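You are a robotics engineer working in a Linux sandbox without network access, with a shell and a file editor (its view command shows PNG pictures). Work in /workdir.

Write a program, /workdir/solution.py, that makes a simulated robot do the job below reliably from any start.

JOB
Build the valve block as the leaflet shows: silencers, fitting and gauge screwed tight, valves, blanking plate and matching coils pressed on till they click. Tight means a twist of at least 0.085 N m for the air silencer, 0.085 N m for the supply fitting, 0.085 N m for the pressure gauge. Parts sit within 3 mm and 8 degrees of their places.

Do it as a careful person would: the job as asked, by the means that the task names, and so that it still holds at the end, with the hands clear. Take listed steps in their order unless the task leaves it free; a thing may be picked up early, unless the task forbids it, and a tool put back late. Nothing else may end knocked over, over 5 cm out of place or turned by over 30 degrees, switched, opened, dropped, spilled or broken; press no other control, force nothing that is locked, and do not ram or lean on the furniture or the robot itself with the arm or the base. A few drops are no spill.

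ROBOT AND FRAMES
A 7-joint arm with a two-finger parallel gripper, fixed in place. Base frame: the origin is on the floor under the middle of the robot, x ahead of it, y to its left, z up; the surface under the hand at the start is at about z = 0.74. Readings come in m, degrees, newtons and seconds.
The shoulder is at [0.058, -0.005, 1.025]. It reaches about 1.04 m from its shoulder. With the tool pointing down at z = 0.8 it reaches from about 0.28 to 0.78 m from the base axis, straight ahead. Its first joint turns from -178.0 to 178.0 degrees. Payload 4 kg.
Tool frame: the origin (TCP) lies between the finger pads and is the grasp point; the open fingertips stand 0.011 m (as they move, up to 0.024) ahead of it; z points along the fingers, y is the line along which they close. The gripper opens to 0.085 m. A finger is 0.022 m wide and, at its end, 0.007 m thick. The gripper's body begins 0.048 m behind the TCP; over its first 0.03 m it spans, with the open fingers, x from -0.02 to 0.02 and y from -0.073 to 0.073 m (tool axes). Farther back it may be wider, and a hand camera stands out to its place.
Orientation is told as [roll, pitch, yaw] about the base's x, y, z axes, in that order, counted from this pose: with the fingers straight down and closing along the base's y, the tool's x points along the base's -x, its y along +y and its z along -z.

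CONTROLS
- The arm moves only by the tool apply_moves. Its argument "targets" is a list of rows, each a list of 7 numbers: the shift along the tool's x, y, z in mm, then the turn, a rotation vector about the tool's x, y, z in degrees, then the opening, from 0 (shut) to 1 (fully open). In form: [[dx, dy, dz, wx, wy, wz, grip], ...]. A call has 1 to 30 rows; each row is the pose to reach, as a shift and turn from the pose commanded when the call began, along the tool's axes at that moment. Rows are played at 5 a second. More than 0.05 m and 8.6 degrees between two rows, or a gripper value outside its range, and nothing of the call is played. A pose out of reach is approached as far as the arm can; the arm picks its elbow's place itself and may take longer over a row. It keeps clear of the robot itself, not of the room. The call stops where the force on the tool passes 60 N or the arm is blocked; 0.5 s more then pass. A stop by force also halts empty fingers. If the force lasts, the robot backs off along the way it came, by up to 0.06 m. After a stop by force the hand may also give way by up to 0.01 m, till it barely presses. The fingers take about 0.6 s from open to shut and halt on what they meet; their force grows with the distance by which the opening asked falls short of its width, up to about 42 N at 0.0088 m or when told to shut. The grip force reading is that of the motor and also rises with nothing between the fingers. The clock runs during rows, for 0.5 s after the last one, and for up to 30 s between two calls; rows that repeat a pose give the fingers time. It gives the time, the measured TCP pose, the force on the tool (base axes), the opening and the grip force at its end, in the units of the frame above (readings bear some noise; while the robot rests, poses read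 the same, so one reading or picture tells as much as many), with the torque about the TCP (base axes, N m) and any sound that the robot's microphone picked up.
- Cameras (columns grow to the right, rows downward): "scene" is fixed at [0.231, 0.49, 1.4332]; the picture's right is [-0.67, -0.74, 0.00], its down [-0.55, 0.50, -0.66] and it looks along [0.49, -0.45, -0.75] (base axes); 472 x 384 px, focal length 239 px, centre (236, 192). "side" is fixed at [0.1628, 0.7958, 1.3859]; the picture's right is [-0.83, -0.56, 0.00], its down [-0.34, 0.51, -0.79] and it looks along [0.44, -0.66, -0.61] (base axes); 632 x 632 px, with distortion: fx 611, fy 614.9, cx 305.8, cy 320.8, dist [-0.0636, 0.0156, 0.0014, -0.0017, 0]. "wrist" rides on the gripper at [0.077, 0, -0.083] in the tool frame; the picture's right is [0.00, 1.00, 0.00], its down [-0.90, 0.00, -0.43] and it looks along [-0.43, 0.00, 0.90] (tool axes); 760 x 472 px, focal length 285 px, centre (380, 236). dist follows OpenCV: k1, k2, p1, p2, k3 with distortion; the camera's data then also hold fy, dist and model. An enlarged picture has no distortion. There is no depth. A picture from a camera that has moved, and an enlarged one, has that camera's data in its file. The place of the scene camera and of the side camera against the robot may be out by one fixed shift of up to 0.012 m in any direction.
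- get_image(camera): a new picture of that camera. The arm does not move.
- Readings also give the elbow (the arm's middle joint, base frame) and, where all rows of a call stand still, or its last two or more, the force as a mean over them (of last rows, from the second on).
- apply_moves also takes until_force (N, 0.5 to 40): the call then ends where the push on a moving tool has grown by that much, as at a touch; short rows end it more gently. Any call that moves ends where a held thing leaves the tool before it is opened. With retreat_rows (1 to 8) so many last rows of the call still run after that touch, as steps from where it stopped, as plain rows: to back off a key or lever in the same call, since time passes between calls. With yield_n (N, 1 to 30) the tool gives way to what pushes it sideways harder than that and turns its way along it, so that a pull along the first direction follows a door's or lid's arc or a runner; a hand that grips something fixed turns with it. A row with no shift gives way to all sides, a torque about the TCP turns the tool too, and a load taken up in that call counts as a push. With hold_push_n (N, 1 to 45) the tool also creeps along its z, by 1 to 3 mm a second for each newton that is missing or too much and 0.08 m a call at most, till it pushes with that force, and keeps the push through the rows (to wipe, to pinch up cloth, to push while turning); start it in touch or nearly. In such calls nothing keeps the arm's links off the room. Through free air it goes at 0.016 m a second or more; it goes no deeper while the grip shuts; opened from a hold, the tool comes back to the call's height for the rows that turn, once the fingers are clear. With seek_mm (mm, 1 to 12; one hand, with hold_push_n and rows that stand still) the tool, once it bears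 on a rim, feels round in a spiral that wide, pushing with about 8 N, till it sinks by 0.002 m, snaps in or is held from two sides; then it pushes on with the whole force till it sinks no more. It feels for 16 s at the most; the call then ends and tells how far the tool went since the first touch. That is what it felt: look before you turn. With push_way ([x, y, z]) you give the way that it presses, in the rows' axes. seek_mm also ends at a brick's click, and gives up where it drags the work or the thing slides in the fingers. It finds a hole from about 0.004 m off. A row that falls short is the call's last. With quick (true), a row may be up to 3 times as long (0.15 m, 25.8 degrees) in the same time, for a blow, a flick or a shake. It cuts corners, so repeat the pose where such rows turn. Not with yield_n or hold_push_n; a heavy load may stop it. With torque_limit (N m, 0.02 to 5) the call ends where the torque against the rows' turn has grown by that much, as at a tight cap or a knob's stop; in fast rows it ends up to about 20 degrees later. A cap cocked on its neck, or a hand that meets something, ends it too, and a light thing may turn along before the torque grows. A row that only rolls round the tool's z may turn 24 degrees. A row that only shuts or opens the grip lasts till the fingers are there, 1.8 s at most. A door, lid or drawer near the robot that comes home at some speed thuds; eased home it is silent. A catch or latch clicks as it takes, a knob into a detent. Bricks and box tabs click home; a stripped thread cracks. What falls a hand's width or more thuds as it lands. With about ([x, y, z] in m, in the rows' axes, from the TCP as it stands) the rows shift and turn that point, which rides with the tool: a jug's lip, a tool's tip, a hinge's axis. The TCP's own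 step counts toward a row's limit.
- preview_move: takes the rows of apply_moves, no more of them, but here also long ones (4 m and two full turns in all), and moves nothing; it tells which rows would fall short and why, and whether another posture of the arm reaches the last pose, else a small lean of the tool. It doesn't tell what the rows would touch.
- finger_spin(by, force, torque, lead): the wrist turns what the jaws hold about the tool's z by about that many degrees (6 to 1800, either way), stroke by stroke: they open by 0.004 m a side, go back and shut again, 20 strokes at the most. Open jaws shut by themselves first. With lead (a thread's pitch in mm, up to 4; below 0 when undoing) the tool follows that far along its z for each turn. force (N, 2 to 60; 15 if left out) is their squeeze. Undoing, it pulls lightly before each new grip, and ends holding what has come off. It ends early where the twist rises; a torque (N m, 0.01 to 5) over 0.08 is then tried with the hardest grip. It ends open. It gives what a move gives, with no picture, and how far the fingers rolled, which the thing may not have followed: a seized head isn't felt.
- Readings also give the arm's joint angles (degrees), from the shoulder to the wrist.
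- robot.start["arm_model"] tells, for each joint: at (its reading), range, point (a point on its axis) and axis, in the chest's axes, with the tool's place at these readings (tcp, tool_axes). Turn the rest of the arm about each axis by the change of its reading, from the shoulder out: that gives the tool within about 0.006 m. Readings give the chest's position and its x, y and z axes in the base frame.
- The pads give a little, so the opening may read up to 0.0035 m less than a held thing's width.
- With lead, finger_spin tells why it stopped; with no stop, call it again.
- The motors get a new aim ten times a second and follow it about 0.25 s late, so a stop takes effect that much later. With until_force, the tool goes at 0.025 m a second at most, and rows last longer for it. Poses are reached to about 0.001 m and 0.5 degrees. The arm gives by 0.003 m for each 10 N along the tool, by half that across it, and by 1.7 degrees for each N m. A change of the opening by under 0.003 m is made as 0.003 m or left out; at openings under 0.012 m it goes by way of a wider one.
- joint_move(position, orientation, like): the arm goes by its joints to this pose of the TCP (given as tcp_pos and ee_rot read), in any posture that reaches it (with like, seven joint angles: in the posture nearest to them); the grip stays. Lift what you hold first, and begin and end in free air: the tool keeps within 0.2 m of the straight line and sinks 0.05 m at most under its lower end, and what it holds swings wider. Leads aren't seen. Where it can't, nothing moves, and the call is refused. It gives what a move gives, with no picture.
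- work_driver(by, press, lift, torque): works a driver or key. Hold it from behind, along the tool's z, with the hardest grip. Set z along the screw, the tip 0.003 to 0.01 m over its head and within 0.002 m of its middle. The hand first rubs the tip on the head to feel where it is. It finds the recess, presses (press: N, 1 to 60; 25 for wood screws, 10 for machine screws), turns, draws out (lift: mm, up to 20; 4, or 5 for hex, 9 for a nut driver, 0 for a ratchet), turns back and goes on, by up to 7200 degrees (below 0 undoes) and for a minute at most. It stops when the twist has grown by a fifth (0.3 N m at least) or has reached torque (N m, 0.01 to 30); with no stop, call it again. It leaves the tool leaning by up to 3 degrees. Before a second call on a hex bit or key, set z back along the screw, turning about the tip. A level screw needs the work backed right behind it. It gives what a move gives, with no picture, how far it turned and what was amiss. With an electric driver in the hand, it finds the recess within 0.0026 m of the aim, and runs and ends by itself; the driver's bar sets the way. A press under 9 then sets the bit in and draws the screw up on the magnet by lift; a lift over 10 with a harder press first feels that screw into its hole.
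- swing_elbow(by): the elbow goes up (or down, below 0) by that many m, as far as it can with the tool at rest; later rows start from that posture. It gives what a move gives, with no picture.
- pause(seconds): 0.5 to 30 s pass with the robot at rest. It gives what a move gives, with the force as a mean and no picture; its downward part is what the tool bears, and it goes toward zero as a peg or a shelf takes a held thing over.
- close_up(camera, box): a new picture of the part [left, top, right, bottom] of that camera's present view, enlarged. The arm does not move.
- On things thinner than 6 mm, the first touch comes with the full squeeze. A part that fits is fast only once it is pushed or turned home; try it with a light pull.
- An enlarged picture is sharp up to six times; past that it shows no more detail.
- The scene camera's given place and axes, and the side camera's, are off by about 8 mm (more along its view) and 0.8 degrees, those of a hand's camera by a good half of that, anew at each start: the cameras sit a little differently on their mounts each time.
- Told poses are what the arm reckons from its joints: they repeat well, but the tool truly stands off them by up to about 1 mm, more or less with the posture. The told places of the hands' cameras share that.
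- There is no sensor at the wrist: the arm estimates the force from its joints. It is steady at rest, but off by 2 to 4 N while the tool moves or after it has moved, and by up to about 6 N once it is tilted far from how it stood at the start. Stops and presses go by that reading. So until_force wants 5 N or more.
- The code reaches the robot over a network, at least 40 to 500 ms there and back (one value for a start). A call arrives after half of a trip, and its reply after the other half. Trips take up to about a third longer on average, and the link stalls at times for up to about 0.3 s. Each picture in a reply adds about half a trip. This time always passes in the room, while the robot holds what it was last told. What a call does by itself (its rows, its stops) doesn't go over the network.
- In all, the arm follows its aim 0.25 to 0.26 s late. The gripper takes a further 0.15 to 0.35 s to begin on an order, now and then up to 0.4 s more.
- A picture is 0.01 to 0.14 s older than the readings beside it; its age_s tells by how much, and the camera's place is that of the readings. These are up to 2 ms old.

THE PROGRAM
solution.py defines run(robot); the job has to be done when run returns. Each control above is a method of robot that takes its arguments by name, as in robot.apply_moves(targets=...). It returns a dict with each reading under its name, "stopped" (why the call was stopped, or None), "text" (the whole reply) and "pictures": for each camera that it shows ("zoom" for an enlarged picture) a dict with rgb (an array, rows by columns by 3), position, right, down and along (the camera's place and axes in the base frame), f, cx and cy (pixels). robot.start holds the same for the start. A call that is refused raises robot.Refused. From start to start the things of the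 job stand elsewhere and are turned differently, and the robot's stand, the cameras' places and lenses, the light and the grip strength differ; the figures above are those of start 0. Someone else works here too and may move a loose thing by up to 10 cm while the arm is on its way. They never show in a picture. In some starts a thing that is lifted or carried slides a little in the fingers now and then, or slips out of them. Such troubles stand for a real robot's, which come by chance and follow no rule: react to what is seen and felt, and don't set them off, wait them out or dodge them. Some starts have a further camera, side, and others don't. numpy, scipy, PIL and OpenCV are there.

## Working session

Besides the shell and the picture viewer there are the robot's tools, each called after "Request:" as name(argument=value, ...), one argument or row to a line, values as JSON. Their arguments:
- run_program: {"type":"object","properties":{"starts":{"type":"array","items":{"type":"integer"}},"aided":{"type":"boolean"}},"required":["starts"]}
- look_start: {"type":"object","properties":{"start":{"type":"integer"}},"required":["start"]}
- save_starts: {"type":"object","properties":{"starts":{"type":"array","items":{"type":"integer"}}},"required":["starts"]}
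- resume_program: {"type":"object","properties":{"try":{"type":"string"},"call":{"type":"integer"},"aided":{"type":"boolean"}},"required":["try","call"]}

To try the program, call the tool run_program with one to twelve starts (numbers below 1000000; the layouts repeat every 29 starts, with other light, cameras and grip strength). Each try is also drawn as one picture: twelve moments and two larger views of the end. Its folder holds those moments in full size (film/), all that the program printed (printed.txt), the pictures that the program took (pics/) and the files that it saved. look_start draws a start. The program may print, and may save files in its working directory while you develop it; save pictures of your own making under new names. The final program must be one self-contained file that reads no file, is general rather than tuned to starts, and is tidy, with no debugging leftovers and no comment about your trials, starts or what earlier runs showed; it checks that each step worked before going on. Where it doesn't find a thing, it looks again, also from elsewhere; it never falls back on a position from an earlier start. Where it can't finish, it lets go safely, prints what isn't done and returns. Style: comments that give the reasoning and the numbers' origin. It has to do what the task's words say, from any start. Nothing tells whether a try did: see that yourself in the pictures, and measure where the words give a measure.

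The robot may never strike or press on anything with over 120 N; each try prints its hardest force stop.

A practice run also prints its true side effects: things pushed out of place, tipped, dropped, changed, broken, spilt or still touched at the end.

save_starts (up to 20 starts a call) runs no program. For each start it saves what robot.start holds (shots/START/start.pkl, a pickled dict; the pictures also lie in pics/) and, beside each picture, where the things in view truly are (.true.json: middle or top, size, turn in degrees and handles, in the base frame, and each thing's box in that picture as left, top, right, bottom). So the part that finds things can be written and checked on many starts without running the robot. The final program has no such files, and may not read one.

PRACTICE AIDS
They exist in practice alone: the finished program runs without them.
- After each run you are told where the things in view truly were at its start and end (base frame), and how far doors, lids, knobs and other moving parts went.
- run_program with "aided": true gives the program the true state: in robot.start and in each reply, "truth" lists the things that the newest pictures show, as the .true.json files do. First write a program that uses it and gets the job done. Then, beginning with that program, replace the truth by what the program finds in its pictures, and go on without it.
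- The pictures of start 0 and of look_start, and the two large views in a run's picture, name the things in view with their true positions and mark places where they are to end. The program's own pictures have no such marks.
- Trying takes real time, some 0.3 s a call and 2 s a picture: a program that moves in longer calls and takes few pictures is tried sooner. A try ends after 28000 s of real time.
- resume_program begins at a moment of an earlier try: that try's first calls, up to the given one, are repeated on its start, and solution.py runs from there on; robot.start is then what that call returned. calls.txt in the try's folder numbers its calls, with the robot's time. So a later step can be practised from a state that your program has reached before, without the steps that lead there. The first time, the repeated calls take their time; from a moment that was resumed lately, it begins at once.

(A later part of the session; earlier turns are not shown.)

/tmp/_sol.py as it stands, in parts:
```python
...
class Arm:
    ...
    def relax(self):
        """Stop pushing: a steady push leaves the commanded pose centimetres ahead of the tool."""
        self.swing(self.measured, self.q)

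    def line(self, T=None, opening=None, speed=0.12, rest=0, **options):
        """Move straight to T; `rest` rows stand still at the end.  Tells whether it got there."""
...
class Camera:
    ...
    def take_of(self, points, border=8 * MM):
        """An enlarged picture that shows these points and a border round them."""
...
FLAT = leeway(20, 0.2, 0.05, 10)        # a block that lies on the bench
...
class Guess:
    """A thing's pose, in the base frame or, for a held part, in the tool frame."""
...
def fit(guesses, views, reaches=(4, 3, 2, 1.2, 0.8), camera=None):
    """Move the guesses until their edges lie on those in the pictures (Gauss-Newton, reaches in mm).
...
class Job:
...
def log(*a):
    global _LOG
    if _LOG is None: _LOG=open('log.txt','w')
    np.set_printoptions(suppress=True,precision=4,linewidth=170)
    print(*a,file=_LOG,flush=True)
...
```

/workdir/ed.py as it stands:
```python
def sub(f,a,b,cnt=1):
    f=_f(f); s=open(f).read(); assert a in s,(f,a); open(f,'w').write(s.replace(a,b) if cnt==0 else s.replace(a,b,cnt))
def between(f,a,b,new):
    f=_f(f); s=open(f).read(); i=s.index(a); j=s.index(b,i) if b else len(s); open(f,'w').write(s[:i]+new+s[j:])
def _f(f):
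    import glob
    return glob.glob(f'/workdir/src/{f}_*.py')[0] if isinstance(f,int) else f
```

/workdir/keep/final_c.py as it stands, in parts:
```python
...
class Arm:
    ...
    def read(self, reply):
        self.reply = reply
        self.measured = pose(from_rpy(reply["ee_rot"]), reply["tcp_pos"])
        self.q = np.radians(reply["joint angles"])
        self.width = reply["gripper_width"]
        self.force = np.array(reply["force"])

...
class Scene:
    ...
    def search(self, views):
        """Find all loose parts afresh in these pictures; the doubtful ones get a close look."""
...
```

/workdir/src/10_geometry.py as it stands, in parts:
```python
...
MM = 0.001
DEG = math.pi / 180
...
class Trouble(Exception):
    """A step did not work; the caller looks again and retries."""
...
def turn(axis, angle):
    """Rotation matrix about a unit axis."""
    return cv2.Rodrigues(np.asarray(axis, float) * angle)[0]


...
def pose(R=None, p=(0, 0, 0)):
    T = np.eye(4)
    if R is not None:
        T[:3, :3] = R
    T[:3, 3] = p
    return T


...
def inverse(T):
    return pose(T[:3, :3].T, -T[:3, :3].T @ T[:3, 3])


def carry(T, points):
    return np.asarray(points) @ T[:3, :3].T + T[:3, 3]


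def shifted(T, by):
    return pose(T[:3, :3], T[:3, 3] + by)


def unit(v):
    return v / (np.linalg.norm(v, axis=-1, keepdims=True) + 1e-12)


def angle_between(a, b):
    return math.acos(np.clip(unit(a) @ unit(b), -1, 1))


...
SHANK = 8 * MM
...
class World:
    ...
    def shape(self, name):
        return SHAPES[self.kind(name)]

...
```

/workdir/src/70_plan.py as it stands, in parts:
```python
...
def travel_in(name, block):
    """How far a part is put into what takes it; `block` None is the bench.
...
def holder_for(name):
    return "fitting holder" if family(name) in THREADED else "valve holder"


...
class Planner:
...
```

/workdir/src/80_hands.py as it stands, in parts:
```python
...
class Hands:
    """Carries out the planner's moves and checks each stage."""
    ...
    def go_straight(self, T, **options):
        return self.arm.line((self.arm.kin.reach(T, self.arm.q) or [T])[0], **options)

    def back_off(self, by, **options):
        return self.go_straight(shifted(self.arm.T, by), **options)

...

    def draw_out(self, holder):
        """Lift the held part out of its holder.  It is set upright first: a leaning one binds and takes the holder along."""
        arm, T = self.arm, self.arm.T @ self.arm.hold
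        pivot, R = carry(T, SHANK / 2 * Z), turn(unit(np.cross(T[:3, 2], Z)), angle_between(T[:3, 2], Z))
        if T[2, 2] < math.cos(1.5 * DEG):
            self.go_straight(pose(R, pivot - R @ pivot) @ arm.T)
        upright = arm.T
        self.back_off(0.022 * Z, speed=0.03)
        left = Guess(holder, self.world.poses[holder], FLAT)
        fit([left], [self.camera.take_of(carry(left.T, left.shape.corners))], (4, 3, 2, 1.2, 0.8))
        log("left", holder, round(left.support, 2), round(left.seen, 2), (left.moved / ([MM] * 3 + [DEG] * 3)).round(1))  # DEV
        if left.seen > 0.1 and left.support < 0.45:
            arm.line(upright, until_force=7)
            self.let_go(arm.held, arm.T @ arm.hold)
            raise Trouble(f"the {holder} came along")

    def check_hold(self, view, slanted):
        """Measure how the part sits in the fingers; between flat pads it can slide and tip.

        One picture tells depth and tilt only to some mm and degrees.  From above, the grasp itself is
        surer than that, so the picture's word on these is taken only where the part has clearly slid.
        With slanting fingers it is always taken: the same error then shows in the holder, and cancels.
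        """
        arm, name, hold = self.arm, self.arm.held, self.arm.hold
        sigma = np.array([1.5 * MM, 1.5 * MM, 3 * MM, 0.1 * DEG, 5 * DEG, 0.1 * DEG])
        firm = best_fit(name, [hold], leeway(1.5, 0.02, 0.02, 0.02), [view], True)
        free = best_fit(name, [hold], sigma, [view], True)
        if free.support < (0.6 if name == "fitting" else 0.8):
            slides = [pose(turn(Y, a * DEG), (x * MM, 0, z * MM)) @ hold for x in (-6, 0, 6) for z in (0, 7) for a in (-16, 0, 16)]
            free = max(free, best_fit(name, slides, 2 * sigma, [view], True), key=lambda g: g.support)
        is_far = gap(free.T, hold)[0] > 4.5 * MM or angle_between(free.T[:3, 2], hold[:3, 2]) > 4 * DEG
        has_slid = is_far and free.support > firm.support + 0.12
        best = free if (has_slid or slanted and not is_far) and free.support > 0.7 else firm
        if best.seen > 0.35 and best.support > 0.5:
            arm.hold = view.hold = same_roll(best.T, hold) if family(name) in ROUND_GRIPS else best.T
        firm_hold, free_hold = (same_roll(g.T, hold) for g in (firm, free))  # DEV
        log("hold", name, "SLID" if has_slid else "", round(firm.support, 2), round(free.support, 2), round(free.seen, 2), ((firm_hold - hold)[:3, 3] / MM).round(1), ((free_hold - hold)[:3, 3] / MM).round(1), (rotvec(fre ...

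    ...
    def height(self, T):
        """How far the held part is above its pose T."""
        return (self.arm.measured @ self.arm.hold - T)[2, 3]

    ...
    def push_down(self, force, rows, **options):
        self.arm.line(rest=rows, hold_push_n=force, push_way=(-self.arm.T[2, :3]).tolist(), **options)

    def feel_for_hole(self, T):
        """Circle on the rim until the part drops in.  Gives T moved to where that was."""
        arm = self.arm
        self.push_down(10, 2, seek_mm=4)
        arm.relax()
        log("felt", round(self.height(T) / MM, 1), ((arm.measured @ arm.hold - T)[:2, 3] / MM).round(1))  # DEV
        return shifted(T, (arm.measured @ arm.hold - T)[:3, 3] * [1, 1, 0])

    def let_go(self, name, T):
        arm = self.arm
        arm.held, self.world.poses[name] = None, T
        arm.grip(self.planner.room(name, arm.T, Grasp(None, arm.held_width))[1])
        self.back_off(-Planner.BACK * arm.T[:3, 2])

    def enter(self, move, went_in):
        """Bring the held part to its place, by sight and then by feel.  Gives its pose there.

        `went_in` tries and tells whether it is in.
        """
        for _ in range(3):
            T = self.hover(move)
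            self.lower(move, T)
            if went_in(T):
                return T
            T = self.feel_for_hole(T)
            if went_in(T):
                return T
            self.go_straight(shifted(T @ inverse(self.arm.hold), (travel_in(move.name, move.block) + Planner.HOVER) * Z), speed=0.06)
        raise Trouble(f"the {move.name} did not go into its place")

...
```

View /workdir/runs/035_start5019/film.png

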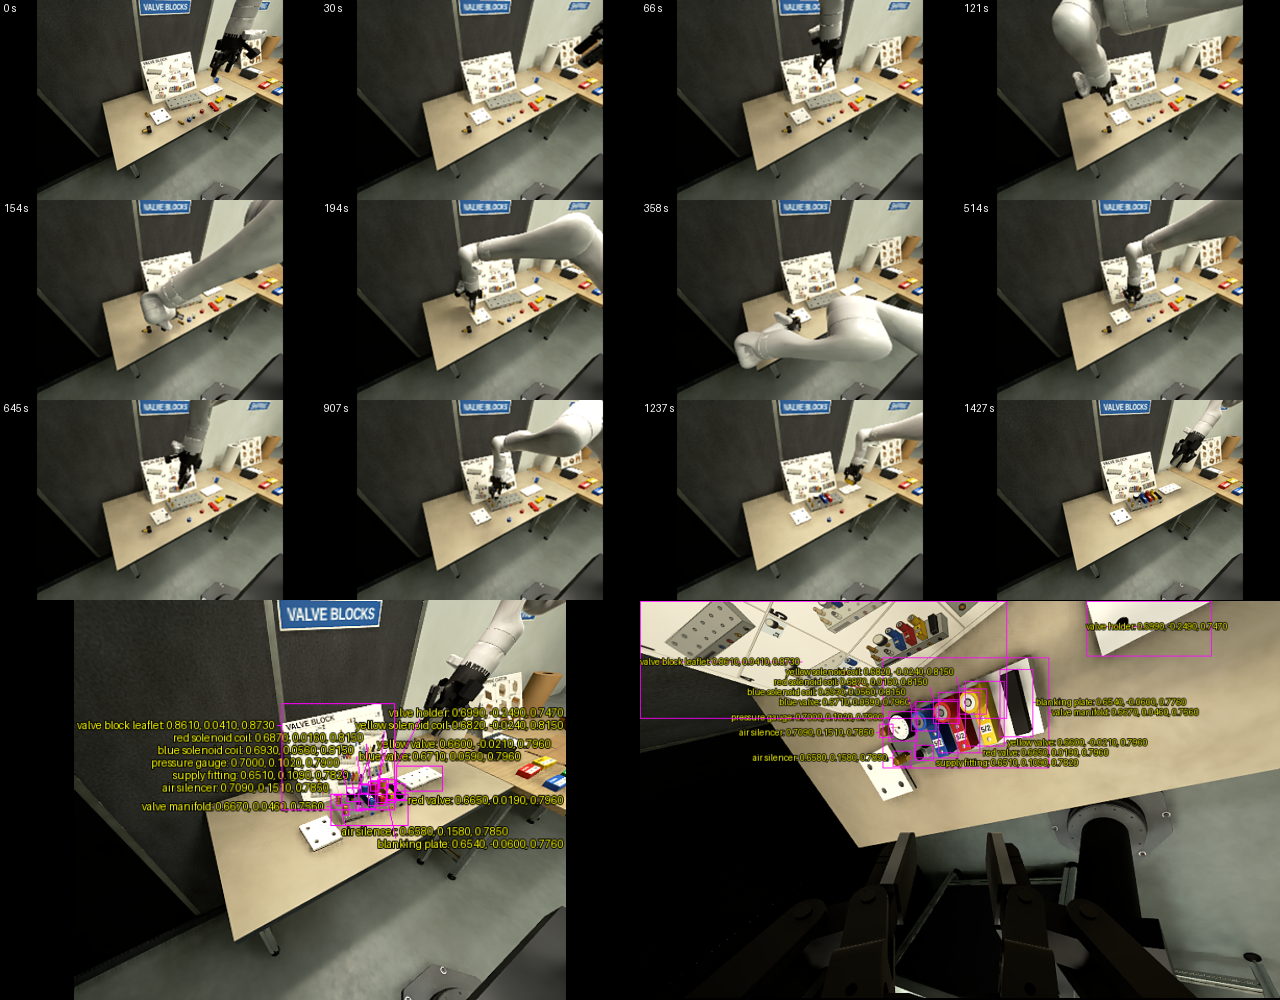

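```bash
cd /workdir && cat > solution.py <<'EOF'
def run(robot):
    print("\n".join(l for l in robot.start["text"].split("\n") if not l.startswith(("chest", "joint", "elbow"))))
    r = robot.get_image(camera="wrist")
    for t in r.get("truth") or []:
        if any(k in str(t) for k in ("supply", "manifold", "valve holder", "red valve")):
            print(t)
EOF
cp solution.py keep/probe.py
```

```text
(no output)
```

Request:
resume_program(
  try="035_start5019",
  call=222,
  aided=true,
)

```text
start 5019: the program ran to its end; ended at 612 s after 1 calls; force stops 0; side effects: vb fitting is still touched; picture: runs/040_start5019/film.png
truly, at the start (base frame, m): valve manifold middle [0.673, 0.047, 0.756], turned -100.0 degrees; air silencer middle [0.696, 0.331, 0.748], turned -91.0 degrees; air silencer middle [0.535, 0.178, 0.748], turned 109.0 degrees; supply fitting middle [0.538, 0.076, 0.749], turned -130.0 degrees; pressure gauge middle [0.582, 0.381, 0.76], turned 79.0 degrees; blue valve middle [0.769, -0.409, 0.75], turned 20.0 degrees; red valve middle [0.53, -0.107, 0.75], turned -114.0 degrees; yellow valve middle [0.569, -0.194, 0.75], turned -2.0 degrees; blanking plate middle [0.531, -0.284, 0.752], turned 117.0 degrees; blue solenoid coil middle [0.527, 0.122, 0.753], turned -111.0 degrees; red solenoid coil middle [0.539, 0.003, 0.753], turned 21.0 degrees; yellow solenoid coil middle [0.483, -0.212, 0.753], turned -85.0 degrees; fitting holder middle [0.643, 0.26, 0.747], turned -90.0 degrees; valve block leaflet middle [0.861, 0.041, 0.873], turned -90.0 degrees; valve holder middle [0.678, -0.245, 0.747], turned -90.0 degrees
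truly, at the end (base frame, m): valve manifold middle [0.666, 0.042, 0.756], turned -97.0 degrees; air silencer middle [0.707, 0.148, 0.785], turned 112.0 degrees; air silencer middle [0.655, 0.154, 0.785], turned 31.0 degrees; supply fitting middle [0.649, 0.105, 0.786], turned 51.0 degrees; pressure gauge middle [0.582, 0.381, 0.76], turned 79.0 degrees; blue valve middle [0.769, -0.409, 0.75], turned 20.0 degrees; red valve middle [0.53, -0.107, 0.75], turned -114.0 degrees; yellow valve middle [0.569, -0.194, 0.75], turned -2.0 degrees; blanking plate middle [0.531, -0.284, 0.752], turned 117.0 degrees; blue solenoid coil middle [0.527, 0.122, 0.753], turned -111.0 degrees; red solenoid coil middle [0.539, 0.003, 0.753], turned 21.0 degrees; yellow solenoid coil middle [0.483, -0.212, 0.753], turned -85.0 degrees; fitting holder middle [0.643, 0.26, 0.747], turned -90.0 degrees; valve block leaflet middle [0.861, 0.041, 0.873], turned -90.0 degrees; valve holder middle [0.678, -0.245, 0.747], turned -90.0 degrees
t: 612.0
tcp_pos: [0.6479, 0.1034, 0.8083]
ee_rot: [0.3, 0.4, -129.0]
force: [5.6, -4.7, 6.9]
mean force: [-0.31, 0.12, 7.23]
moment: [-0.01, -0.31, 0.05]
gripper_width: 0.018
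grip_force: 37.3
the tool went since the first touch: [-0.0028, -0.0012, -0.005]
{'name': 'valve manifold', 'centre': [0.666, 0.042, 0.756], 'size': [0.26, 0.093, 0.032], 'yaw': -97.0, 'tilt': 0, 'foot_top_z': [0.74, 0.772]}
{'name': 'supply fitting', 'centre': [0.649, 0.105, 0.786], 'size': [0.021, 0.018, 0.036], 'yaw': 51.0, 'tilt': 0, 'foot_top_z': [0.768, 0.804]}
{'name': 'red valve', 'centre': [0.53, -0.107, 0.75], 'size': [0.02, 0.076, 0.065], 'yaw': -114.0, 'tilt': 90, 'foot_top_z': [0.74, 0.76]}
{'name': 'valve holder', 'centre': [0.678, -0.245, 0.747], 'size': [0.184, 0.08, 0.015], 'yaw': -90.0, 'tilt': 0, 'foot_top_z': [0.74, 0.755]}
```

Request:
resume_program(
  try="035_start5019",
  call=225,
  aided=true,
)

```text
start 5019: the program ran to its end; ended at 615 s after 1 calls; force stops 0; side effects: vb fitting is still touched; picture: runs/041_start5019/film.png
truly, at the start (base frame, m): valve manifold middle [0.673, 0.047, 0.756], turned -100.0 degrees; air silencer middle [0.696, 0.331, 0.748], turned -91.0 degrees; air silencer middle [0.535, 0.178, 0.748], turned 109.0 degrees; supply fitting middle [0.538, 0.076, 0.749], turned -130.0 degrees; pressure gauge middle [0.582, 0.381, 0.76], turned 79.0 degrees; blue valve middle [0.769, -0.409, 0.75], turned 20.0 degrees; red valve middle [0.53, -0.107, 0.75], turned -114.0 degrees; yellow valve middle [0.569, -0.194, 0.75], turned -2.0 degrees; blanking plate middle [0.531, -0.284, 0.752], turned 117.0 degrees; blue solenoid coil middle [0.527, 0.122, 0.753], turned -111.0 degrees; red solenoid coil middle [0.539, 0.003, 0.753], turned 21.0 degrees; yellow solenoid coil middle [0.483, -0.212, 0.753], turned -85.0 degrees; fitting holder middle [0.643, 0.26, 0.747], turned -90.0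 degrees; valve block leaflet middle [0.861, 0.041, 0.873], turned -90.0 degrees; valve holder middle [0.678, -0.245, 0.747], turned -90.0 degrees
truly, at the end (base frame, m): valve manifold middle [0.666, 0.046, 0.756], turned -98.0 degrees; air silencer middle [0.709, 0.151, 0.785], turned 112.0 degrees; air silencer middle [0.657, 0.159, 0.785], turned 30.0 degrees; supply fitting middle [0.652, 0.108, 0.799], turned 51.0 degrees; pressure gauge middle [0.582, 0.381, 0.76], turned 79.0 degrees; blue valve middle [0.769, -0.409, 0.75], turned 20.0 degrees; red valve middle [0.53, -0.107, 0.75], turned -114.0 degrees; yellow valve middle [0.569, -0.194, 0.75], turned -2.0 degrees; blanking plate middle [0.531, -0.284, 0.752], turned 117.0 degrees; blue solenoid coil middle [0.527, 0.122, 0.753], turned -111.0 degrees; red solenoid coil middle [0.539, 0.003, 0.753], turned 21.0 degrees; yellow solenoid coil middle [0.483, -0.212, 0.753], turned -85.0 degrees; fitting holder middle [0.643, 0.26, 0.747], turned -90.0 degrees; valve block leaflet middle [0.861, 0.041, 0.873], turned -90.0 degrees; valve holder middle [0.678, -0.245, 0.747], turned -90.0 degrees
t: 615.0
tcp_pos: [0.6539, 0.108, 0.8263]
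ee_rot: [0.5, 0.9, -128.5]
force: [-1.2, 0.0, 2.3]
moment: [-0.04, -0.15, 0.01]
gripper_width: 0.018
grip_force: 36.8
{'name': 'valve manifold', 'centre': [0.666, 0.046, 0.756], 'size': [0.26, 0.093, 0.032], 'yaw': -98.0, 'tilt': 0, 'foot_top_z': [0.74, 0.772]}
{'name': 'supply fitting', 'centre': [0.652, 0.108, 0.8], 'size': [0.021, 0.018, 0.036], 'yaw': 51.0, 'tilt': 2, 'foot_top_z': [0.781, 0.818]}
{'name': 'red valve', 'centre': [0.53, -0.107, 0.75], 'size': [0.02, 0.076, 0.065], 'yaw': -114.0, 'tilt': 90, 'foot_top_z': [0.74, 0.76]}
{'name': 'valve holder', 'centre': [0.678, -0.245, 0.747], 'size': [0.184, 0.08, 0.015], 'yaw': -90.0, 'tilt': 0, 'foot_top_z': [0.74, 0.755]}
```

```bash
cd /workdir && cp keep/final_c.py solution.py && python3 - <<'EOF'
import glob,re,numpy as np,collections
# force z before (at hover) and after plain upward moves while holding a part
up=[];hov=[];diff=[]
pat=re.compile(r'#(\d+) t=\S+ (\w+) .*?p=\[(.*?)\] r=\[(.*?)\] F=\[(.*?)\] w=(\S+) gf=(\S+)')
for f in sorted(glob.glob('runs/01[5-9]_start*/log.txt')+glob.glob('runs/02[0-5]_start*/log.txt')):
    ls=open(f).read().split('\n'); rec=[]
    for l in ls:
        m=pat.search(l)
        if m: rec.append((m[2],np.array(eval(m[3])),np.array(eval(m[4])),np.array(eval(m[5])),float(m[7]),l))
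        elif l.startswith('felt'): rec.append(('felt',l))
    for a,b in zip(rec,rec[1:]):
        if len(a)>2 and len(b)>2 and b[0]=='apply_moves' and b[4]>20 and a[4]>20 and b[1][2]-a[1][2]>0.01 and np.hypot(*(b[1]-a[1])[:2])<.004:
            up.append((b[3][2],np.abs(b[2][:2]).max()<5,b[3][2]-a[3][2]))
    for i,r in enumerate(rec):
        if r[0]=='felt' and rec[i+1][0]=='apply_moves' and rec[i+1][4]>20 and rec[i+1][1][2]>rec[i-1][1][2]+.004: print(f.split('/')[1],r[1],'| before',rec[i-5][3][2],'after up',rec[i+1][3], round((rec[i+1][1][2]-rec[i-1][1][2])*1000,1))
up=np.array(up)
for v in (1,0): print('vertical' if v else 'slanted',(up[:,1]==v).sum(),np.percentile(up[up[:,1]==v,0],[0,.5,2,10,50,90,100]).round(1))
EOF
grep -n "def travel_in" -A 10 src/*.py; grep -n "HOVER *=\|BACK *=\|^SHANK" src/*.py
```

```text
016_start21 felt 4.2 [-0.  -0.9] | before -2.6 after up [ 0.  -1.4 -1.8] 15.3
017_start36 felt 5.2 [0.3 0.1] | before -2.9 after up [-0.3 -3.7 -4.4] 15.4
019_start82 felt 4.5 [ 1.2 -2.8] | before -0.8 after up [-0.1 -0.8 -1.2] 16.3
vertical 956 [-6.8 -5.3 -3.9 -2.7 -1.1  0.5  3.4]
slanted 710 [-8.5 -6.2 -4.4 -3.  -1.1  0.6  3.7]
src/70_plan.py:13:def travel_in(name, block):
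src/70_plan.py-14-    """How far a part is put into what takes it; `block` None is the bench.
src/70_plan.py-15-
src/70_plan.py-16-    The fitting has to be held low, by its hexagon, so it drops the last 3.5 mm into its holder.
src/70_plan.py-17-    """
src/70_plan.py-18-    if (name, block) == ("fitting", "fitting holder"):
src/70_plan.py-19-        return 4.5 * MM
src/70_plan.py-20-    return 0 if block is None else 27 * MM if family(name) == "coil" else SHANK
src/70_plan.py-21-
src/70_plan.py-22-
src/70_plan.py-23-def holder_for(name):
src/10_geometry.py:185:SHANK = 8 * MM
src/70_plan.py:127:    BACK = 45 * MM      # the straight way in and out along the fingers
src/70_plan.py:128:    HOVER = 12 * MM     # a held part stops this far above what is to take it
```

```bash
cd /workdir && cp -r src keep/src_final_c && python3 - <<'EOF'
from ed import sub, between
between(80,'    def draw_out(self, holder):','    def check_hold','''    def came_along(self, block):
        """Whether a block hangs on the lifted part.

        The manifold shows by its weight, 9 N or more where the reading is off by 4; a light holder
        by no longer lying where it did.
        """
        if block != holder_for(self.arm.held):
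            return self.arm.force[2] < -6
        left = Guess(block, self.world.poses[block], FLAT)
        fit([left], [self.camera.take_of(carry(left.T, left.shape.corners))], (4, 3, 2, 1.2, 0.8))
        log("left", block, round(left.support, 2), round(left.seen, 2), (left.moved / ([MM] * 3 + [DEG] * 3)).round(1))  # DEV
        return left.seen > 0.1 and left.support < 0.45

    def draw_out(self, block):
        """Lift the held part out of a block.  It is set upright first: a leaning one binds and takes the block along."""
        arm, T = self.arm, self.arm.T @ self.arm.hold
        pivot, R = carry(T, SHANK / 2 * Z), turn(unit(np.cross(T[:3, 2], Z)), angle_between(T[:3, 2], Z))
        if T[2, 2] < math.cos(1.5 * DEG):
            self.go_straight(pose(R, pivot - R @ pivot) @ arm.T)
        upright = arm.T
        self.back_off((max(travel_in(arm.held, block), SHANK) + 14 * MM) * Z, speed=0.03)
        if self.came_along(block):
            arm.line(upright, until_force=7)
            self.let_go(arm.held, arm.T @ arm.hold)
            raise Trouble(f"the {block} came along")

''')
between(80,'    def feel_for_hole(self, T):','    def let_go','''    def feel_for_hole(self, move, T):
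        """Circle on the rim until the part drops in.  Gives T moved to where that was."""
        arm = self.arm
        self.push_down(10, 2, seek_mm=4)
        drop = -arm.reply.get("the tool went since the first touch", np.zeros(3))[2]
        arm.relax()
        if drop > 3 * MM:       # the drop from the rim tells its height, even if it has slid unseen in the fingers
            slid = max(0, self.height(T) + drop - travel_in(move.name, move.block))
            arm.hold = shifted(arm.hold, -slid * arm.measured[2, :3])
        log("felt", round(self.height(T) / MM, 1), ((arm.measured @ arm.hold - T)[:2, 3] / MM).round(1), "drop", round(drop / MM, 1))  # DEV
        return shifted(T, (arm.measured @ arm.hold - T)[:3, 3] * [1, 1, 0])

''')
sub(80,'T = self.feel_for_hole(T)','T = self.feel_for_hole(move, T)')
sub(80,'''            self.go_straight(shifted(T @ inverse(self.arm.hold), (travel_in(move.name, move.block) + Planner.HOVER) * Z), speed=0.06)
''','''            self.draw_out(move.block)
''')
EOF
grep -n "def holder_for" -A 4 src/70_plan.py; grep -n "def shifted" -A 4 src/10_geometry.py; cat build.py; sed -n 22,80p dev.py; grep -h "checkpoint\|== move" runs/025_start2010/log.txt | head -24; grep -h "the tool went" runs/025_start2012/log.txt | cut -c1-420 | head -2
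```

```text
23:def holder_for(name):
24-    return "fitting holder" if family(name) in THREADED else "valve holder"
25-
26-
27-class Grasp:
66:def shifted(T, by):
67-    return pose(T[:3, :3], T[:3, 3] + by)
68-
69-
70-def unit(v):
import sys,glob,re,pickle,base64,zlib
def source(final=False,extra=()):
    parts=[open(f).read() for f in sorted(glob.glob('/workdir/src/*.py'))]
    s=''.join(parts)
    if final: return ''.join(l for l in s.splitlines(True) if not l.rstrip().endswith('# DEV'))
    return s+'\n'+open('/workdir/dev.py').read()+''.join('\n'+open(f).read() for f in extra)
def states(run):
    import os
    out=[]
    if not os.path.exists(f'runs/{run}/states.pkl'): return out
    f=open(f'runs/{run}/states.pkl','rb')
    while True:
        try: out.append(pickle.load(f))
        except EOFError: return out
if __name__=='__main__':
    a=sys.argv[1:]; s=source('--final' in a,[f for f in a if f.endswith('.py')])
    if '--resume' in a:
        run,n=a[a.index('--resume')+1:][:2]; n=int(n)
        st=[x for x in states(run) if x['n']==n][-1]
        s+='\nimport base64,zlib\nRESUME=_pickle.loads(zlib.decompress(base64.b64decode(%r)))\n'%base64.b64encode(zlib.compress(pickle.dumps(st))).decode()
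    compile(s,'solution.py','exec'); open('/workdir/solution.py','w').write(s); print(len(s.splitlines()),'lines')
RESUME=None
class _Resumed:
    def __init__(s,robot): s._r=robot; s.start={**robot.start,**RESUME['start']}; _N[0]=RESUME['n']; s.start['pictures']['wrist']['rgb']=np.zeros(RESUME['shape'],np.uint8)
    def __getattr__(s,k): return getattr(s._r,k)
def checkpoint(job,label):
    if _time.time()-_T0>3800: raise Trouble('dev time cap')
    w=job.world; s=job.arm.robot.start; p=dict(s['pictures']['wrist']); p['rgb']=np.zeros_like(p['rgb'])
    st=dict(n=_N[0],label=label,poses=dict(w.poses),fitted=list(w.fitted),bench=w.bench,fix=job.camera.fix,colour=job.camera.bench_colour,T=job.arm.T,opening=job.arm.opening,q=job.arm.q,
            start={**{k:s[k] for k in('arm_model','chest axes','chest position')},'pictures':{'wrist':p}})
    p['rgb']=np.broadcast_to(np.uint8(0),p['rgb'].shape); st['start']['pictures']['wrist']={k:v for k,v in p.items() if k!='rgb'}; st['shape']=p['rgb'].shape
    with open('states.pkl','ab') as f: _pickle.dump(st,f)
    log('== checkpoint',_N[0],label)
def restore(job,st=None):
    st=st or RESUME; w=job.world; w.poses=dict(st['poses']); w.fitted=list(st['fitted']); w.bench=st['bench']; job.camera.fix=st['fix']; job.camera.bench_colour=st['colour']; job.arm.T=st['T']; job.arm.opening=st['opening']
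    job.scene.set_fences()
def log_trouble(t):
    import traceback
    log('TROUBLE',t if isinstance(t,Trouble) else 'BUG '+traceback.format_exc())
== checkpoint 66 silencer 1
== move silencer 1 -> fitting holder cost 1.9 lean 60 w 16 [0.5128 0.3797 0.7469]
== checkpoint 91 silencer 1
== move silencer 1 -> manifold cost 0.2 lean 0 w 16 [0.4797 0.3114 0.7633]
== checkpoint 116 silencer 2
== move silencer 2 -> None cost 1.3 lean 90 w 16 [ 0.4447 -0.3096  0.7501]
== checkpoint 139 silencer 2
== move silencer 2 -> fitting holder cost 1.3 lean 52 w 16 [0.5133 0.3799 0.747 ]
== checkpoint 165 silencer 2
== move silencer 2 -> manifold cost 0.2 lean 0 w 16 [0.4267 0.3007 0.7639]
== checkpoint 190 fitting
== move fitting -> fitting holder cost 2.6 lean 60 w 20 [0.5126 0.3792 0.7505]
== checkpoint 216 fitting
== move fitting -> manifold cost 0.8 lean 0 w 18 [0.4387 0.252  0.764 ]
== checkpoint 241 gauge
== move gauge -> None cost 1.1 lean 75 w 40 [0.5691 0.3036 0.76  ]
== checkpoint 262 gauge
== move gauge -> fitting holder cost 1.1 lean 45 w 40 [0.5131 0.3789 0.747 ]
== checkpoint 286 gauge
== move gauge -> manifold cost 0.2 lean 0 w 40 [0.487  0.2618 0.7639]
== checkpoint 311 blue valve
== move blue valve -> valve holder cost 2.8 lean 52 w 76 [ 0.5781 -0.0262  0.7468]
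== checkpoint 335 blue valve
== move blue valve -> manifold cost 0.8 lean 0 w 20 [0.4737 0.2103 0.764 ]
  #276 t=815.6 apply_moves 3 {'hold_push_n': 10, 'push_way': [0.7880107536067219, 0.0010745314366766732, 0.615660537619846], 'seek_mm': 4} p=[0.5639, 0.4321, 0.7982] r=[-0.1, -52.7, 23.6] F=[-0.1, -1.9, 4.7] w=40.0 gf=38.3 err[-0.6 -2.  -7.8] q=[37, 55, -20, 108, -43, -46, -149] the tool went since the first touch: [-0.0004, -0.0024, -0.0075] | stopped in row 3: it sank and bears again, or is held from two sides; the
```

```bash
cd /workdir && cat > ex7.py <<'EOF'
# inject unseen slides and false 'not in' verdicts
_pick=Hands.pick; _feel=Hands.feel_for_hole; _enter=Hands.enter; _ch=Hands.check_hold
MODE={'silencer 1':'A','silencer 2':'B','fitting':'B','gauge':'A','blue valve':'C','red valve':'H','blue coil':'C'}
_used=set()
def enter(self,move,went_in):
    mode=MODE.get(move.name); on_holder=bool(move.block) and 'holder' in move.block
    if move.name in _used or not mode or not move.block or on_holder!=(mode=='H'): return _enter(self,move,went_in)
    _used.add(move.name); log('INJECT',move.name,mode)
    if mode=='A':
        self.arm.hold=shifted(self.arm.hold,-3.2*MM*Z); return _enter(self,move,went_in)
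    n=[0]
    def liar(T):
        n[0]+=1
        return False if n[0]<=(6 if mode=='B' else 2) else went_in(T)
    return _enter(self,move,liar)
Hands.enter=enter
_ca=Hands.came_along
def came(self,block):
    r=_ca(self,block); log('CAME?',block,r,self.arm.force); return r
Hands.came_along=came
_fp=Job.fit_part
def fit_part(self,name):
    if name=='red coil': raise Trouble('test over')
    _fp(self,name)
Job.fit_part=fit_part
EOF
python3 build.py ex7.py --resume 025_start2010 91
```

```text
2305 lines
```

Request:
resume_program(
  try="025_start2010",
  call=91,
)

```text
start 2010: the program ran to its end; ended at 1566 s after 614 calls; force stops 0; side effects: none; picture: runs/042_start2010/film.png
truly, at the start (base frame, m): valve manifold middle [0.476, 0.198, 0.756], turned -78.0 degrees; air silencer middle [0.623, 0.322, 0.748], turned 155.0 degrees; air silencer middle [0.424, 0.382, 0.748], turned 54.0 degrees; supply fitting middle [0.586, 0.221, 0.749], turned -118.0 degrees; pressure gauge middle [0.592, 0.511, 0.755], turned 91.0 degrees; blue valve middle [0.484, 0.006, 0.75], turned -6.0 degrees; red valve middle [0.437, -0.121, 0.75], turned 167.0 degrees; yellow valve middle [0.607, 0.069, 0.75], turned -132.0 degrees; blanking plate middle [0.499, -0.137, 0.752], turned -2.0 degrees; blue solenoid coil middle [0.551, -0.243, 0.753], turned 77.0 degrees; red solenoid coil middle [0.638, -0.238, 0.753], turned 18.0 degrees; yellow solenoid coil middle [0.391, -0.021, 0.753], turned 0.0 degrees; valve holder middle [0.578, -0.095, 0.747], turned -90.0 degrees; valve block leaflet middle [0.776, 0.179, 0.873], turned -90.0 degrees
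truly, at the end (base frame, m): valve manifold middle [0.464, 0.179, 0.756], turned -74.0 degrees; air silencer middle [0.41, 0.278, 0.785], turned -99.0 degrees; air silencer middle [0.46, 0.293, 0.785], turned -161.0 degrees; supply fitting middle [0.424, 0.23, 0.782], turned 47.0 degrees; pressure gauge middle [0.472, 0.244, 0.79], turned 158.0 degrees; blue valve middle [0.462, 0.192, 0.797], turned -74.0 degrees; red valve middle [0.473, 0.154, 0.797], turned -74.0 degrees; yellow valve middle [0.484, 0.115, 0.796], turned -74.0 degrees; blanking plate middle [0.495, 0.077, 0.776], turned -74.0 degrees; blue solenoid coil middle [0.483, 0.198, 0.815], turned 152.0 degrees; red solenoid coil middle [0.638, -0.238, 0.753], turned 18.0 degrees; yellow solenoid coil middle [0.391, -0.021, 0.753], turned 0.0 degrees; valve holder middle [0.576, -0.1, 0.747], turned -91.0 degrees; valve block leaflet middle [0.776, 0.179, 0.873], turned -90.0 degrees; fitting holder middle [0.543, 0.41, 0.747], turned -90.0 degrees
Looking again: the manifold came along.
Looking again: the manifold came along.
Giving up: test over.
Not done: red coil, yellow coil
```

```bash
cd /workdir && grep -E "INJECT|CAME|TROUBLE|^felt|^lowered|^screwed|^pressed|^pushed|== move|^left|set down" runs/042_start2010/log.txt | cut -c1-130 | awk '/INJECT/{p=9} /CAME.*True|TROUBLE/{p=6} p>0{print; p--}'
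```

```text
INJECT silencer 1 A
lowered silencer 1 manifold 11.7
felt 3.4 [-5.5 -0.9] drop 4.6
screwed silencer 1 2 1.6
== move silencer 2 -> None cost 1.4 lean 105 w 16 [0.6328 0.1429 0.7499]
lowered silencer 2 None 0.0
== move silencer 2 -> fitting holder cost 1.2 lean 45 w 16 [0.5133 0.3799 0.747 ]
lowered silencer 2 fitting holder 1.1
== move silencer 2 -> manifold cost 0.2 lean 0 w 16 [0.4219 0.2959 0.7639]
INJECT silencer 2 B
lowered silencer 2 manifold 4.6
felt 3.8 [-5.3 -9.7] drop 0.7
CAME? manifold True [ -2.1  -2.  -13.5]
TROUBLE the manifold came along
== move silencer 2 -> None cost 1.2 lean 105 w 16 [0.5317 0.3191 0.7499]
lowered silencer 2 None -0.1
== move silencer 2 -> fitting holder cost 1.3 lean 52 w 16 [0.513  0.3793 0.747 ]
lowered silencer 2 fitting holder 2.9
== move silencer 2 -> manifold cost 0.2 lean 0 w 16 [0.4133 0.2892 0.764 ]
INJECT fitting B
lowered fitting manifold 3.9
felt 3.3 [-0.4 -7.6] drop 0.8
CAME? manifold True [ -1.6   0.8 -15.1]
TROUBLE the manifold came along
screwed fitting 2 -3.7
== move gauge -> None cost 0.9 lean 75 w 40 [0.5952 0.2384 0.76  ]
lowered gauge None 0.1
== move gauge -> fitting holder cost 0.9 lean 52 w 40 [0.5124 0.3794 0.7471]
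lowered gauge fitting holder -0.4
INJECT gauge A
lowered gauge manifold 2.6
screwed gauge 1 0.2
== move blue valve -> None cost 2.0 lean 90 w 30 [0.5659 0.2891 0.75  ]
lowered blue valve None -0.3
== move blue valve -> valve holder cost 2.6 lean 45 w 76 [ 0.578  -0.0722  0.7468]
lowered blue valve valve holder 6.0
felt -1.6 [-0.7 -0.5] drop 0.2
== move blue valve -> manifold cost 0.8 lean 0 w 20 [0.4639 0.1951 0.764 ]
INJECT blue valve C
lowered blue valve manifold 8.1
felt 7.6 [-0.9 -2.1] drop 1.3
CAME? manifold False [-3.1 -0.1 -2.8]
lowered blue valve manifold 7.0
pressed blue valve 22 -0.1 [-5.5 -3.8 20.4] True
== move red valve -> None cost 1.8 lean 105 w 76 [0.5659 0.2891 0.75  ]
lowered red valve None -0.5
== move red valve -> valve holder cost 2.7 lean 45 w 76 [ 0.5797 -0.0295  0.7471]
INJECT red valve H
lowered red valve valve holder 0.7
felt 0.4 [ 0.  -1.1] drop 0.1
left valve holder 0.93 0.57 [-3.3 -1.  -0.  -0.  -0.  -0.3]
CAME? valve holder False [ 0.5  0.8 -3.5]
lowered red valve valve holder 0.2
== move red valve -> manifold cost 0.8 lean 0 w 76 [0.4738 0.156  0.7639]
left valve holder 0.9 0.55 [-0.4  1.2  0.1  0.  -0.  -0.1]
CAME? valve holder False [-1.1 -0.2 -2.9]
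INJECT blue coil C
lowered blue coil blue valve 1.2
felt 1.5 [-0.7 -5.7] drop -0.3
CAME? blue valve False [-1.4 -1.5 -1.5]
lowered blue coil blue valve 27.1
felt 1.2 [ 0.9 -1.9] drop 25.8
pressed blue coil 22 -0.9 [-6.7 -1.5 20.6] True
TROUBLE test over
```

```bash
cd /workdir && awk '/INJECT silencer 2/{p=42} p>0{print; p--}' runs/042_start2010/log.txt | sed -E "s/ q=\[[^]]*\]//; s/'push_way': \[[^]]*\]//; s/err\[[^]]*\]//" | cut -c1-210; echo ......; awk '/INJECT fitting/{p=1} p&&/CAME/{q=12} q>0{print; q--; if(!q) exit}' runs/042_start2010/log.txt | sed -E "s/ q=\[[^]]*\]//; s/'push_way': \[[^]]*\]//; s/err\[[^]]*\]//" | cut -c1-210
```

```text
INJECT silencer 2 B
  #176 t=401.5 joint_move   p=[0.5133, 0.3786, 0.8764] r=[-0.1, -0.2, 179.1] F=[-1.1, 0.3, -0.7] w=15.2 gf=34.7  
  #177 t=403.5 joint_move   p=[0.4223, 0.2958, 0.8759] r=[-0.2, -0.3, -166.8] F=[0.4, 1.5, -1.5] w=15.2 gf=35.0  
  #178 t=404.6 joint_move   p=[0.4221, 0.2961, 0.8299] r=[-0.2, -0.2, -166.8] F=[-1.0, -0.5, 0.2] w=15.2 gf=35.1  
  #179 picture 20 f=523.7 real=225
hold silencer 2  0.98 0.98 0.6 [1.2 1.3 0. ] [1.1 1.3 0.5] [0.  0.5 0. ]
block manifold 1.0 0.25 [ 0.5 -1.  -0.  -0.  -0.   0.1]
  #180 t=405.7 apply_moves 1  p=[0.4204, 0.2956, 0.8228] r=[-0.2, -0.3, -166.8] F=[0.0, -1.5, 0.0] w=15.2 gf=35.0  
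  #181 t=407.0 apply_moves 1 {'until_force': 7} p=[0.4214, 0.2953, 0.815] r=[-0.1, -0.2, -166.8] F=[0.1, -1.2, 0.3] w=15.2 gf=34.5  stopped in row 1: the force on the tool changed by as much as was asked; the c
lowered silencer 2 manifold 4.6
  #182 t=422.8 apply_moves 3 {'hold_push_n': 10, , 'seek_mm': 4} p=[0.4148, 0.286, 0.8142] r=[-0.1, 0.9, -167.2] F=[7.2, -0.2, 7.2] w=15.2 gf=34.4  the tool went since the first touch: [-0.0068, -0.0096, -0.000
  #183 t=423.6 joint_move   p=[0.4149, 0.286, 0.8142] r=[-0.1, 0.7, -167.3] F=[1.6, 0.9, 0.4] w=15.2 gf=35.1  
felt 3.8 [-5.3 -9.7] drop 0.7
  #184 t=425.0 apply_moves 4  p=[0.4151, 0.286, 0.8359] r=[-0.7, 0.6, -167.2] F=[-2.1, -2.0, -13.5] w=15.6 gf=34.6  
CAME? manifold True [ -2.1  -2.  -13.5]
  #185 t=426.4 apply_moves 1 {'until_force': 7} p=[0.4151, 0.2881, 0.8303] r=[-0.2, 0.9, -167.2] F=[-0.3, 1.3, 0.8] w=15.2 gf=34.5  stopped in row 1: the force on the tool changed by as much as was asked; the c
  #186 t=429.0 apply_moves 4  p=[0.4149, 0.2882, 0.8303] r=[-0.1, 0.8, -167.2] F=[-1.2, -0.6, -0.5] w=27.2 gf=0.0  
  #187 t=430.0 apply_moves 2  p=[0.4142, 0.2857, 0.871] r=[-0.1, 0.8, -167.2] F=[-1.1, 0.5, -1.8] w=27.2 gf=0.0  
TROUBLE the manifold came along
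  #188 t=431.7 joint_move   p=[0.4076, 0.1947, 1.0147] r=[-0.1, 8.2, 179.9] F=[-1.4, -0.6, 0.1] w=27.2 gf=0.0  
  #189 picture 21 f=434.2 real=245
block found manifold [0.93, 0.94, 0.46, 0.18] 0.9 6.8 2.1
  #190 t=434.5 joint_move   p=[0.4859, 0.3769, 1.0062] r=[0.0, 8.0, -150.0] F=[-1.9, 0.0, -1.1] w=27.2 gf=0.0  
  #191 picture 22 f=820.7 real=247
block found fitting holder [0.97, 0.96, 0.96, 0.95] 1.0 0.5 0.0
== checkpoint 191 silencer 2
  #192 t=436.9 joint_move   p=[0.3605, 0.255, 1.0389] r=[-0.1, 8.1, -150.0] F=[-1.6, 0.3, -0.3] w=27.2 gf=0.0  
  #193 picture 23 f=1416.7 real=248
  #194 t=439.2 joint_move   p=[0.3252, 0.3095, 1.0287] r=[22.5, -11.6, -94.9] F=[-0.3, -1.0, 0.4] w=27.2 gf=0.0  
  #195 picture 24 f=1305.5 real=250
silencer 2 [(-0.02, 0.09, [0.417, 0.286, 0.802], 8), (-0.03, 0.08, [0.417, 0.285, 0.802], 9)]
  #196 t=441.5 joint_move   p=[0.3609, 0.2542, 1.1638] r=[0.1, 8.0, -150.2] F=[-0.7, -0.3, -0.2] w=27.2 gf=0.2  
  #197 picture 25 f=573.3 real=252
  #198 t=444.0 joint_move   p=[0.2813, 0.3537, 1.1365] r=[22.8, -11.8, -94.8] F=[-1.9, -1.8, -0.2] w=27.2 gf=0.0  
  #199 picture 26 f=498.5 real=253
silencer 2 [(0.84, 0.82, [0.446, 0.368, 0.746], 94), (0.83, 0.81, [0.446, 0.367, 0.746], 94), (0.61, 0.49, [0.445, 0.367, 0.746], 100)]
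  #200 t=446.1 joint_move   p=[0.3477, 0.3323, 1.0584] r=[9.7, -3.2, -102.7] F=[-3.0, 0.0, 1.7] w=27.2 gf=0.2  
  #201 t=447.9 joint_move   p=[0.4139, 0.3111, 0.9794] r=[0.1, 7.9, -120.1] F=[-1.0, -0.5, -0.6] w=27.2 gf=0.0  
  #202 picture 27 f=1416.7 real=256
  #203 t=450.4 joint_move   p=[0.3549, 0.3896, 0.9691] r=[22.5, -11.8, -94.7] F=[-0.4, -2.0, 3.3] w=27.2 gf=0.1  
  #204 picture 28 f=1305.5 real=257
silencer 2 [(0.92, 0.97, [0.446, 0.367, 0.747], 93), (0.92, 0.96, [0.446, 0.367, 0.747], 93), (0.91, 0.95, [0.446, 0.367, 0.747], 92)]
......
CAME? manifold True [ -1.6   0.8 -15.1]
  #321 t=735.8 apply_moves 1 {'until_force': 7} p=[0.4253, 0.2323, 0.8067] r=[1.3, 0.8, -135.2] F=[-2.3, -0.2, -12.2] w=18.0 gf=34.8  stopped in row 1: the force on the tool changed by as much as was asked; the
  #322 t=738.1 apply_moves 4  p=[0.425, 0.2322, 0.8051] r=[0.1, 1.0, -135.1] F=[-0.9, 0.9, -0.2] w=30.0 gf=0.1  
  #323 t=739.1 apply_moves 2  p=[0.4241, 0.2316, 0.8509] r=[0.1, 1.2, -135.1] F=[-0.9, -1.7, -1.1] w=30.0 gf=0.0  
TROUBLE the manifold came along
  #324 t=741.1 joint_move   p=[0.4111, 0.1583, 1.0143] r=[0.0, 8.2, -150.1] F=[-1.1, -1.5, -2.0] w=30.0 gf=0.1  
  #325 picture 53 f=500.3 real=477
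block found manifold [0.44, 0.95, 0.49, 0.16] 0.89 8.5 1.0
  #326 t=743.3 joint_move   p=[0.4611, 0.2566, 1.01] r=[0.0, 7.8, -135.0] F=[-1.4, -1.6, -0.1] w=30.0 gf=0.1  
  #327 t=745.0 joint_move   p=[0.5105, 0.3537, 1.0057] r=[0.0, 8.2, -119.8] F=[-0.1, -1.1, -2.0] w=30.0 gf=0.1  
  #328 picture 54 f=820.7 real=481
block found fitting holder [0.93, 0.92, 0.93, 0.93] 1.0 0.2 0.2
```

```bash
cd /workdir && python3 - <<'EOF'
import glob,re,collections,numpy as np
C=collections.defaultdict(list)
for f in sorted(glob.glob('runs/01[5-9]_start*/log.txt')+glob.glob('runs/02[0-5]_start*/log.txt')+glob.glob('runs/042*/log.txt')):
    last=None;t0=0
    for l in open(f):
        m=re.search(r't=(\S+) ',l)
        if l.startswith('lowered'): last=re.sub(r'blue |red |yellow | [12](?= )','',l[8:].strip())
        if 'seek_mm' in l:
            w=re.search(r'first touch: (\[.*?\])',l); w=np.array(eval(w[1]))*1000 if w else np.zeros(3)
            s=re.search(r'stopped in row \d+: (.*?)(;|$)',l); kind=(s[1] if s else 'none')[:90]
            cur=(kind,last,round(float(m[1])-t0),round(np.hypot(*w[:2]),1),round(-w[2],1))
        if l.startswith('felt'): C[cur[0]].append(cur[1:]+(float(l.split()[1]),))
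        if m and l.startswith('  #'): t0=float(m[1])
for k,v in C.items():
    print('==',k,len(v))
    for x in v:
        if ' manifold' in x[0] and not x[0].startswith('valve') or len(v)<14 or x[2]>6: print('   ',x)
EOF
```

```text
== it sank and bears again, or is held from two sides 78
    ('valve valve holder 7.8', 8, np.float64(6.2), np.float64(8.0), -0.1)
    ('valve valve holder 5.4', 7, np.float64(6.1), np.float64(7.2), -1.7)
    ('plate manifold 6.6', 10, np.float64(2.7), np.float64(3.9), 2.4)
    ('gauge manifold 8.4', 8, np.float64(0.9), np.float64(3.8), 4.5)
    ('fitting manifold 9.1', 8, np.float64(1.6), np.float64(4.1), 4.6)
    ('gauge manifold 9.1', 10, np.float64(2.9), np.float64(3.9), 5.2)
    ('gauge manifold 7.7', 14, np.float64(2.3), np.float64(4.4), 3.3)
    ('silencer fitting holder 9.9', 11, np.float64(6.6), np.float64(8.1), 1.9)
    ('gauge manifold 8.4', 10, np.float64(2.1), np.float64(4.0), 4.6)
== none 32
    ('silencer manifold 7.9', 17, np.float64(7.3), np.float64(0.7), 3.6)
    ('silencer manifold 8.7', 17, np.float64(4.6), np.float64(4.3), 4.2)
    ('valve valve holder 5.5', 13, np.float64(9.3), np.float64(0.4), -0.5)
    ('silencer manifold 6.8', 17, np.float64(4.0), np.float64(0.1), 4.1)
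    ('coil valve 28.9', 18, np.float64(9.4), np.float64(0.8), 2.8)
    ('gauge manifold 8.8', 17, np.float64(1.0), np.float64(3.9), 4.9)
    ('silencer manifold 7.2', 16, np.float64(10.4), np.float64(1.0), 6.0)
    ('silencer manifold 8.4', 17, np.float64(1.8), np.float64(3.8), 4.4)
    ('silencer manifold 11.7', 17, np.float64(6.9), np.float64(4.6), 3.4)
    ('silencer manifold 4.6', 16, np.float64(11.8), np.float64(0.7), 3.8)
    ('fitting manifold 3.9', 17, np.float64(8.3), np.float64(0.8), 3.3)
    ('coil valve 1.2', 17, np.float64(6.3), np.float64(-0.3), 1.5)
```

```bash
cd /workdir && python3 - <<'EOF'
from ed import sub, between
sub(80,'''            arm.line(upright, until_force=7)
''','''            arm.line(upright, until_force=20)       # more than the block's weight, which may drop off on the way
''')
sub(80,'''        drop = -arm.reply.get("the tool went since the first touch", np.zeros(3))[2]
        arm.relax()
        if drop > 3 * MM:       # the drop from the rim tells its height, even if it has slid unseen in the fingers
''','''        went = arm.reply.get("the tool went since the first touch", np.zeros(3))
        arm.relax()
        # A tool that strays well beyond the spiral drags the block, so the part is in by half its shank or more.
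        drop = max(-went[2], 4.5 * MM if np.hypot(*went[:2]) > 6 * MM else 0)
        if drop > 3 * MM:       # that tells its height even if it has slid in the fingers unseen
''')
EOF
cat > ex7.py <<'EOF'
# inject unseen slides and false 'not in' verdicts
_enter=Hands.enter; _hover=Hands.hover
MODE={'silencer 1':'D','silencer 2':'B','fitting':'D','gauge':'B','blue valve':'D','red valve':'E','yellow valve':'M','plate':'D','blue coil':'D'}
_used=set()
def enter(self,move,went_in):
    mode=MODE.get(move.name); on_holder=bool(move.block) and 'holder' in move.block
    if move.name in _used or not mode or not move.block or on_holder!=(mode=='E'): return _enter(self,move,went_in)
    _used.add(move.name); log('INJECT',move.name,mode)
    if mode in 'DEM':       # after the picture: believed higher than it is (D, E), or 9 mm aside (M)
        def hover(move):
            del self.hover
            T=_hover(self,move); self.arm.hold=shifted(self.arm.hold,{'D':-3.3*MM*Z,'E':4.6*MM*self.arm.T[2,:3],'M':9*MM*Y}[mode]); return T
        self.hover=hover; return _enter(self,move,went_in)
    n=[0]
    def liar(T):
        n[0]+=1
        return False if n[0]<=6 else went_in(T)
    return _enter(self,move,liar)
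Hands.enter=enter
_ca=Hands.came_along
def came(self,block):
    r=_ca(self,block); log('CAME?',block,r,self.arm.force); return r
Hands.came_along=came
_fp=Job.fit_part
def fit_part(self,name):
    if name=='red coil': raise Trouble('test over')
    _fp(self,name)
Job.fit_part=fit_part
EOF
python3 build.py ex7.py --resume 025_start2010 91
```

```text
2310 lines
```

Request:
resume_program(
  try="025_start2010",
  call=91,
)

```text
start 2010: the program ran to its end; ended at 1661 s after 678 calls; force stops 0; side effects: none; picture: runs/043_start2010/film.png
truly, at the start (base frame, m): valve manifold middle [0.476, 0.198, 0.756], turned -78.0 degrees; air silencer middle [0.623, 0.322, 0.748], turned 155.0 degrees; air silencer middle [0.424, 0.382, 0.748], turned 54.0 degrees; supply fitting middle [0.586, 0.221, 0.749], turned -118.0 degrees; pressure gauge middle [0.592, 0.511, 0.755], turned 91.0 degrees; blue valve middle [0.484, 0.006, 0.75], turned -6.0 degrees; red valve middle [0.437, -0.121, 0.75], turned 167.0 degrees; yellow valve middle [0.607, 0.069, 0.75], turned -132.0 degrees; blanking plate middle [0.499, -0.137, 0.752], turned -2.0 degrees; blue solenoid coil middle [0.551, -0.243, 0.753], turned 77.0 degrees; red solenoid coil middle [0.638, -0.238, 0.753], turned 18.0 degrees; yellow solenoid coil middle [0.391, -0.021, 0.753], turned 0.0 degrees; valve holder middle [0.578, -0.095, 0.747], turned -90.0 degrees; valve block leaflet middle [0.776, 0.179, 0.873], turned -90.0 degrees
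truly, at the end (base frame, m): valve manifold middle [0.449, 0.186, 0.756], turned -73.0 degrees; air silencer middle [0.393, 0.283, 0.785], turned 20.0 degrees; air silencer middle [0.443, 0.299, 0.785], turned -159.0 degrees; supply fitting middle [0.408, 0.236, 0.782], turned 48.0 degrees; pressure gauge middle [0.456, 0.25, 0.79], turned -17.0 degrees; blue valve middle [0.447, 0.199, 0.796], turned -73.0 degrees; red valve middle [0.459, 0.16, 0.796], turned -73.0 degrees; yellow valve middle [0.471, 0.122, 0.797], turned -73.0 degrees; blanking plate middle [0.482, 0.084, 0.776], turned 108.0 degrees; blue solenoid coil middle [0.468, 0.205, 0.815], turned 180.0 degrees; red solenoid coil middle [0.638, -0.238, 0.753], turned 18.0 degrees; yellow solenoid coil middle [0.391, -0.021, 0.753], turned 0.0 degrees; valve holder middle [0.579, -0.095, 0.747], turned -90.0 degrees; valve block leaflet middle [0.776, 0.179, 0.873], turned -90.0 degrees; fitting holder middle [0.543, 0.41, 0.747], turned -90.0 degrees
Looking again: the manifold came along.
Looking again: the manifold came along.
Looking again: the yellow valve did not click.
Giving up: test over.
Not done: red coil, yellow coil
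```

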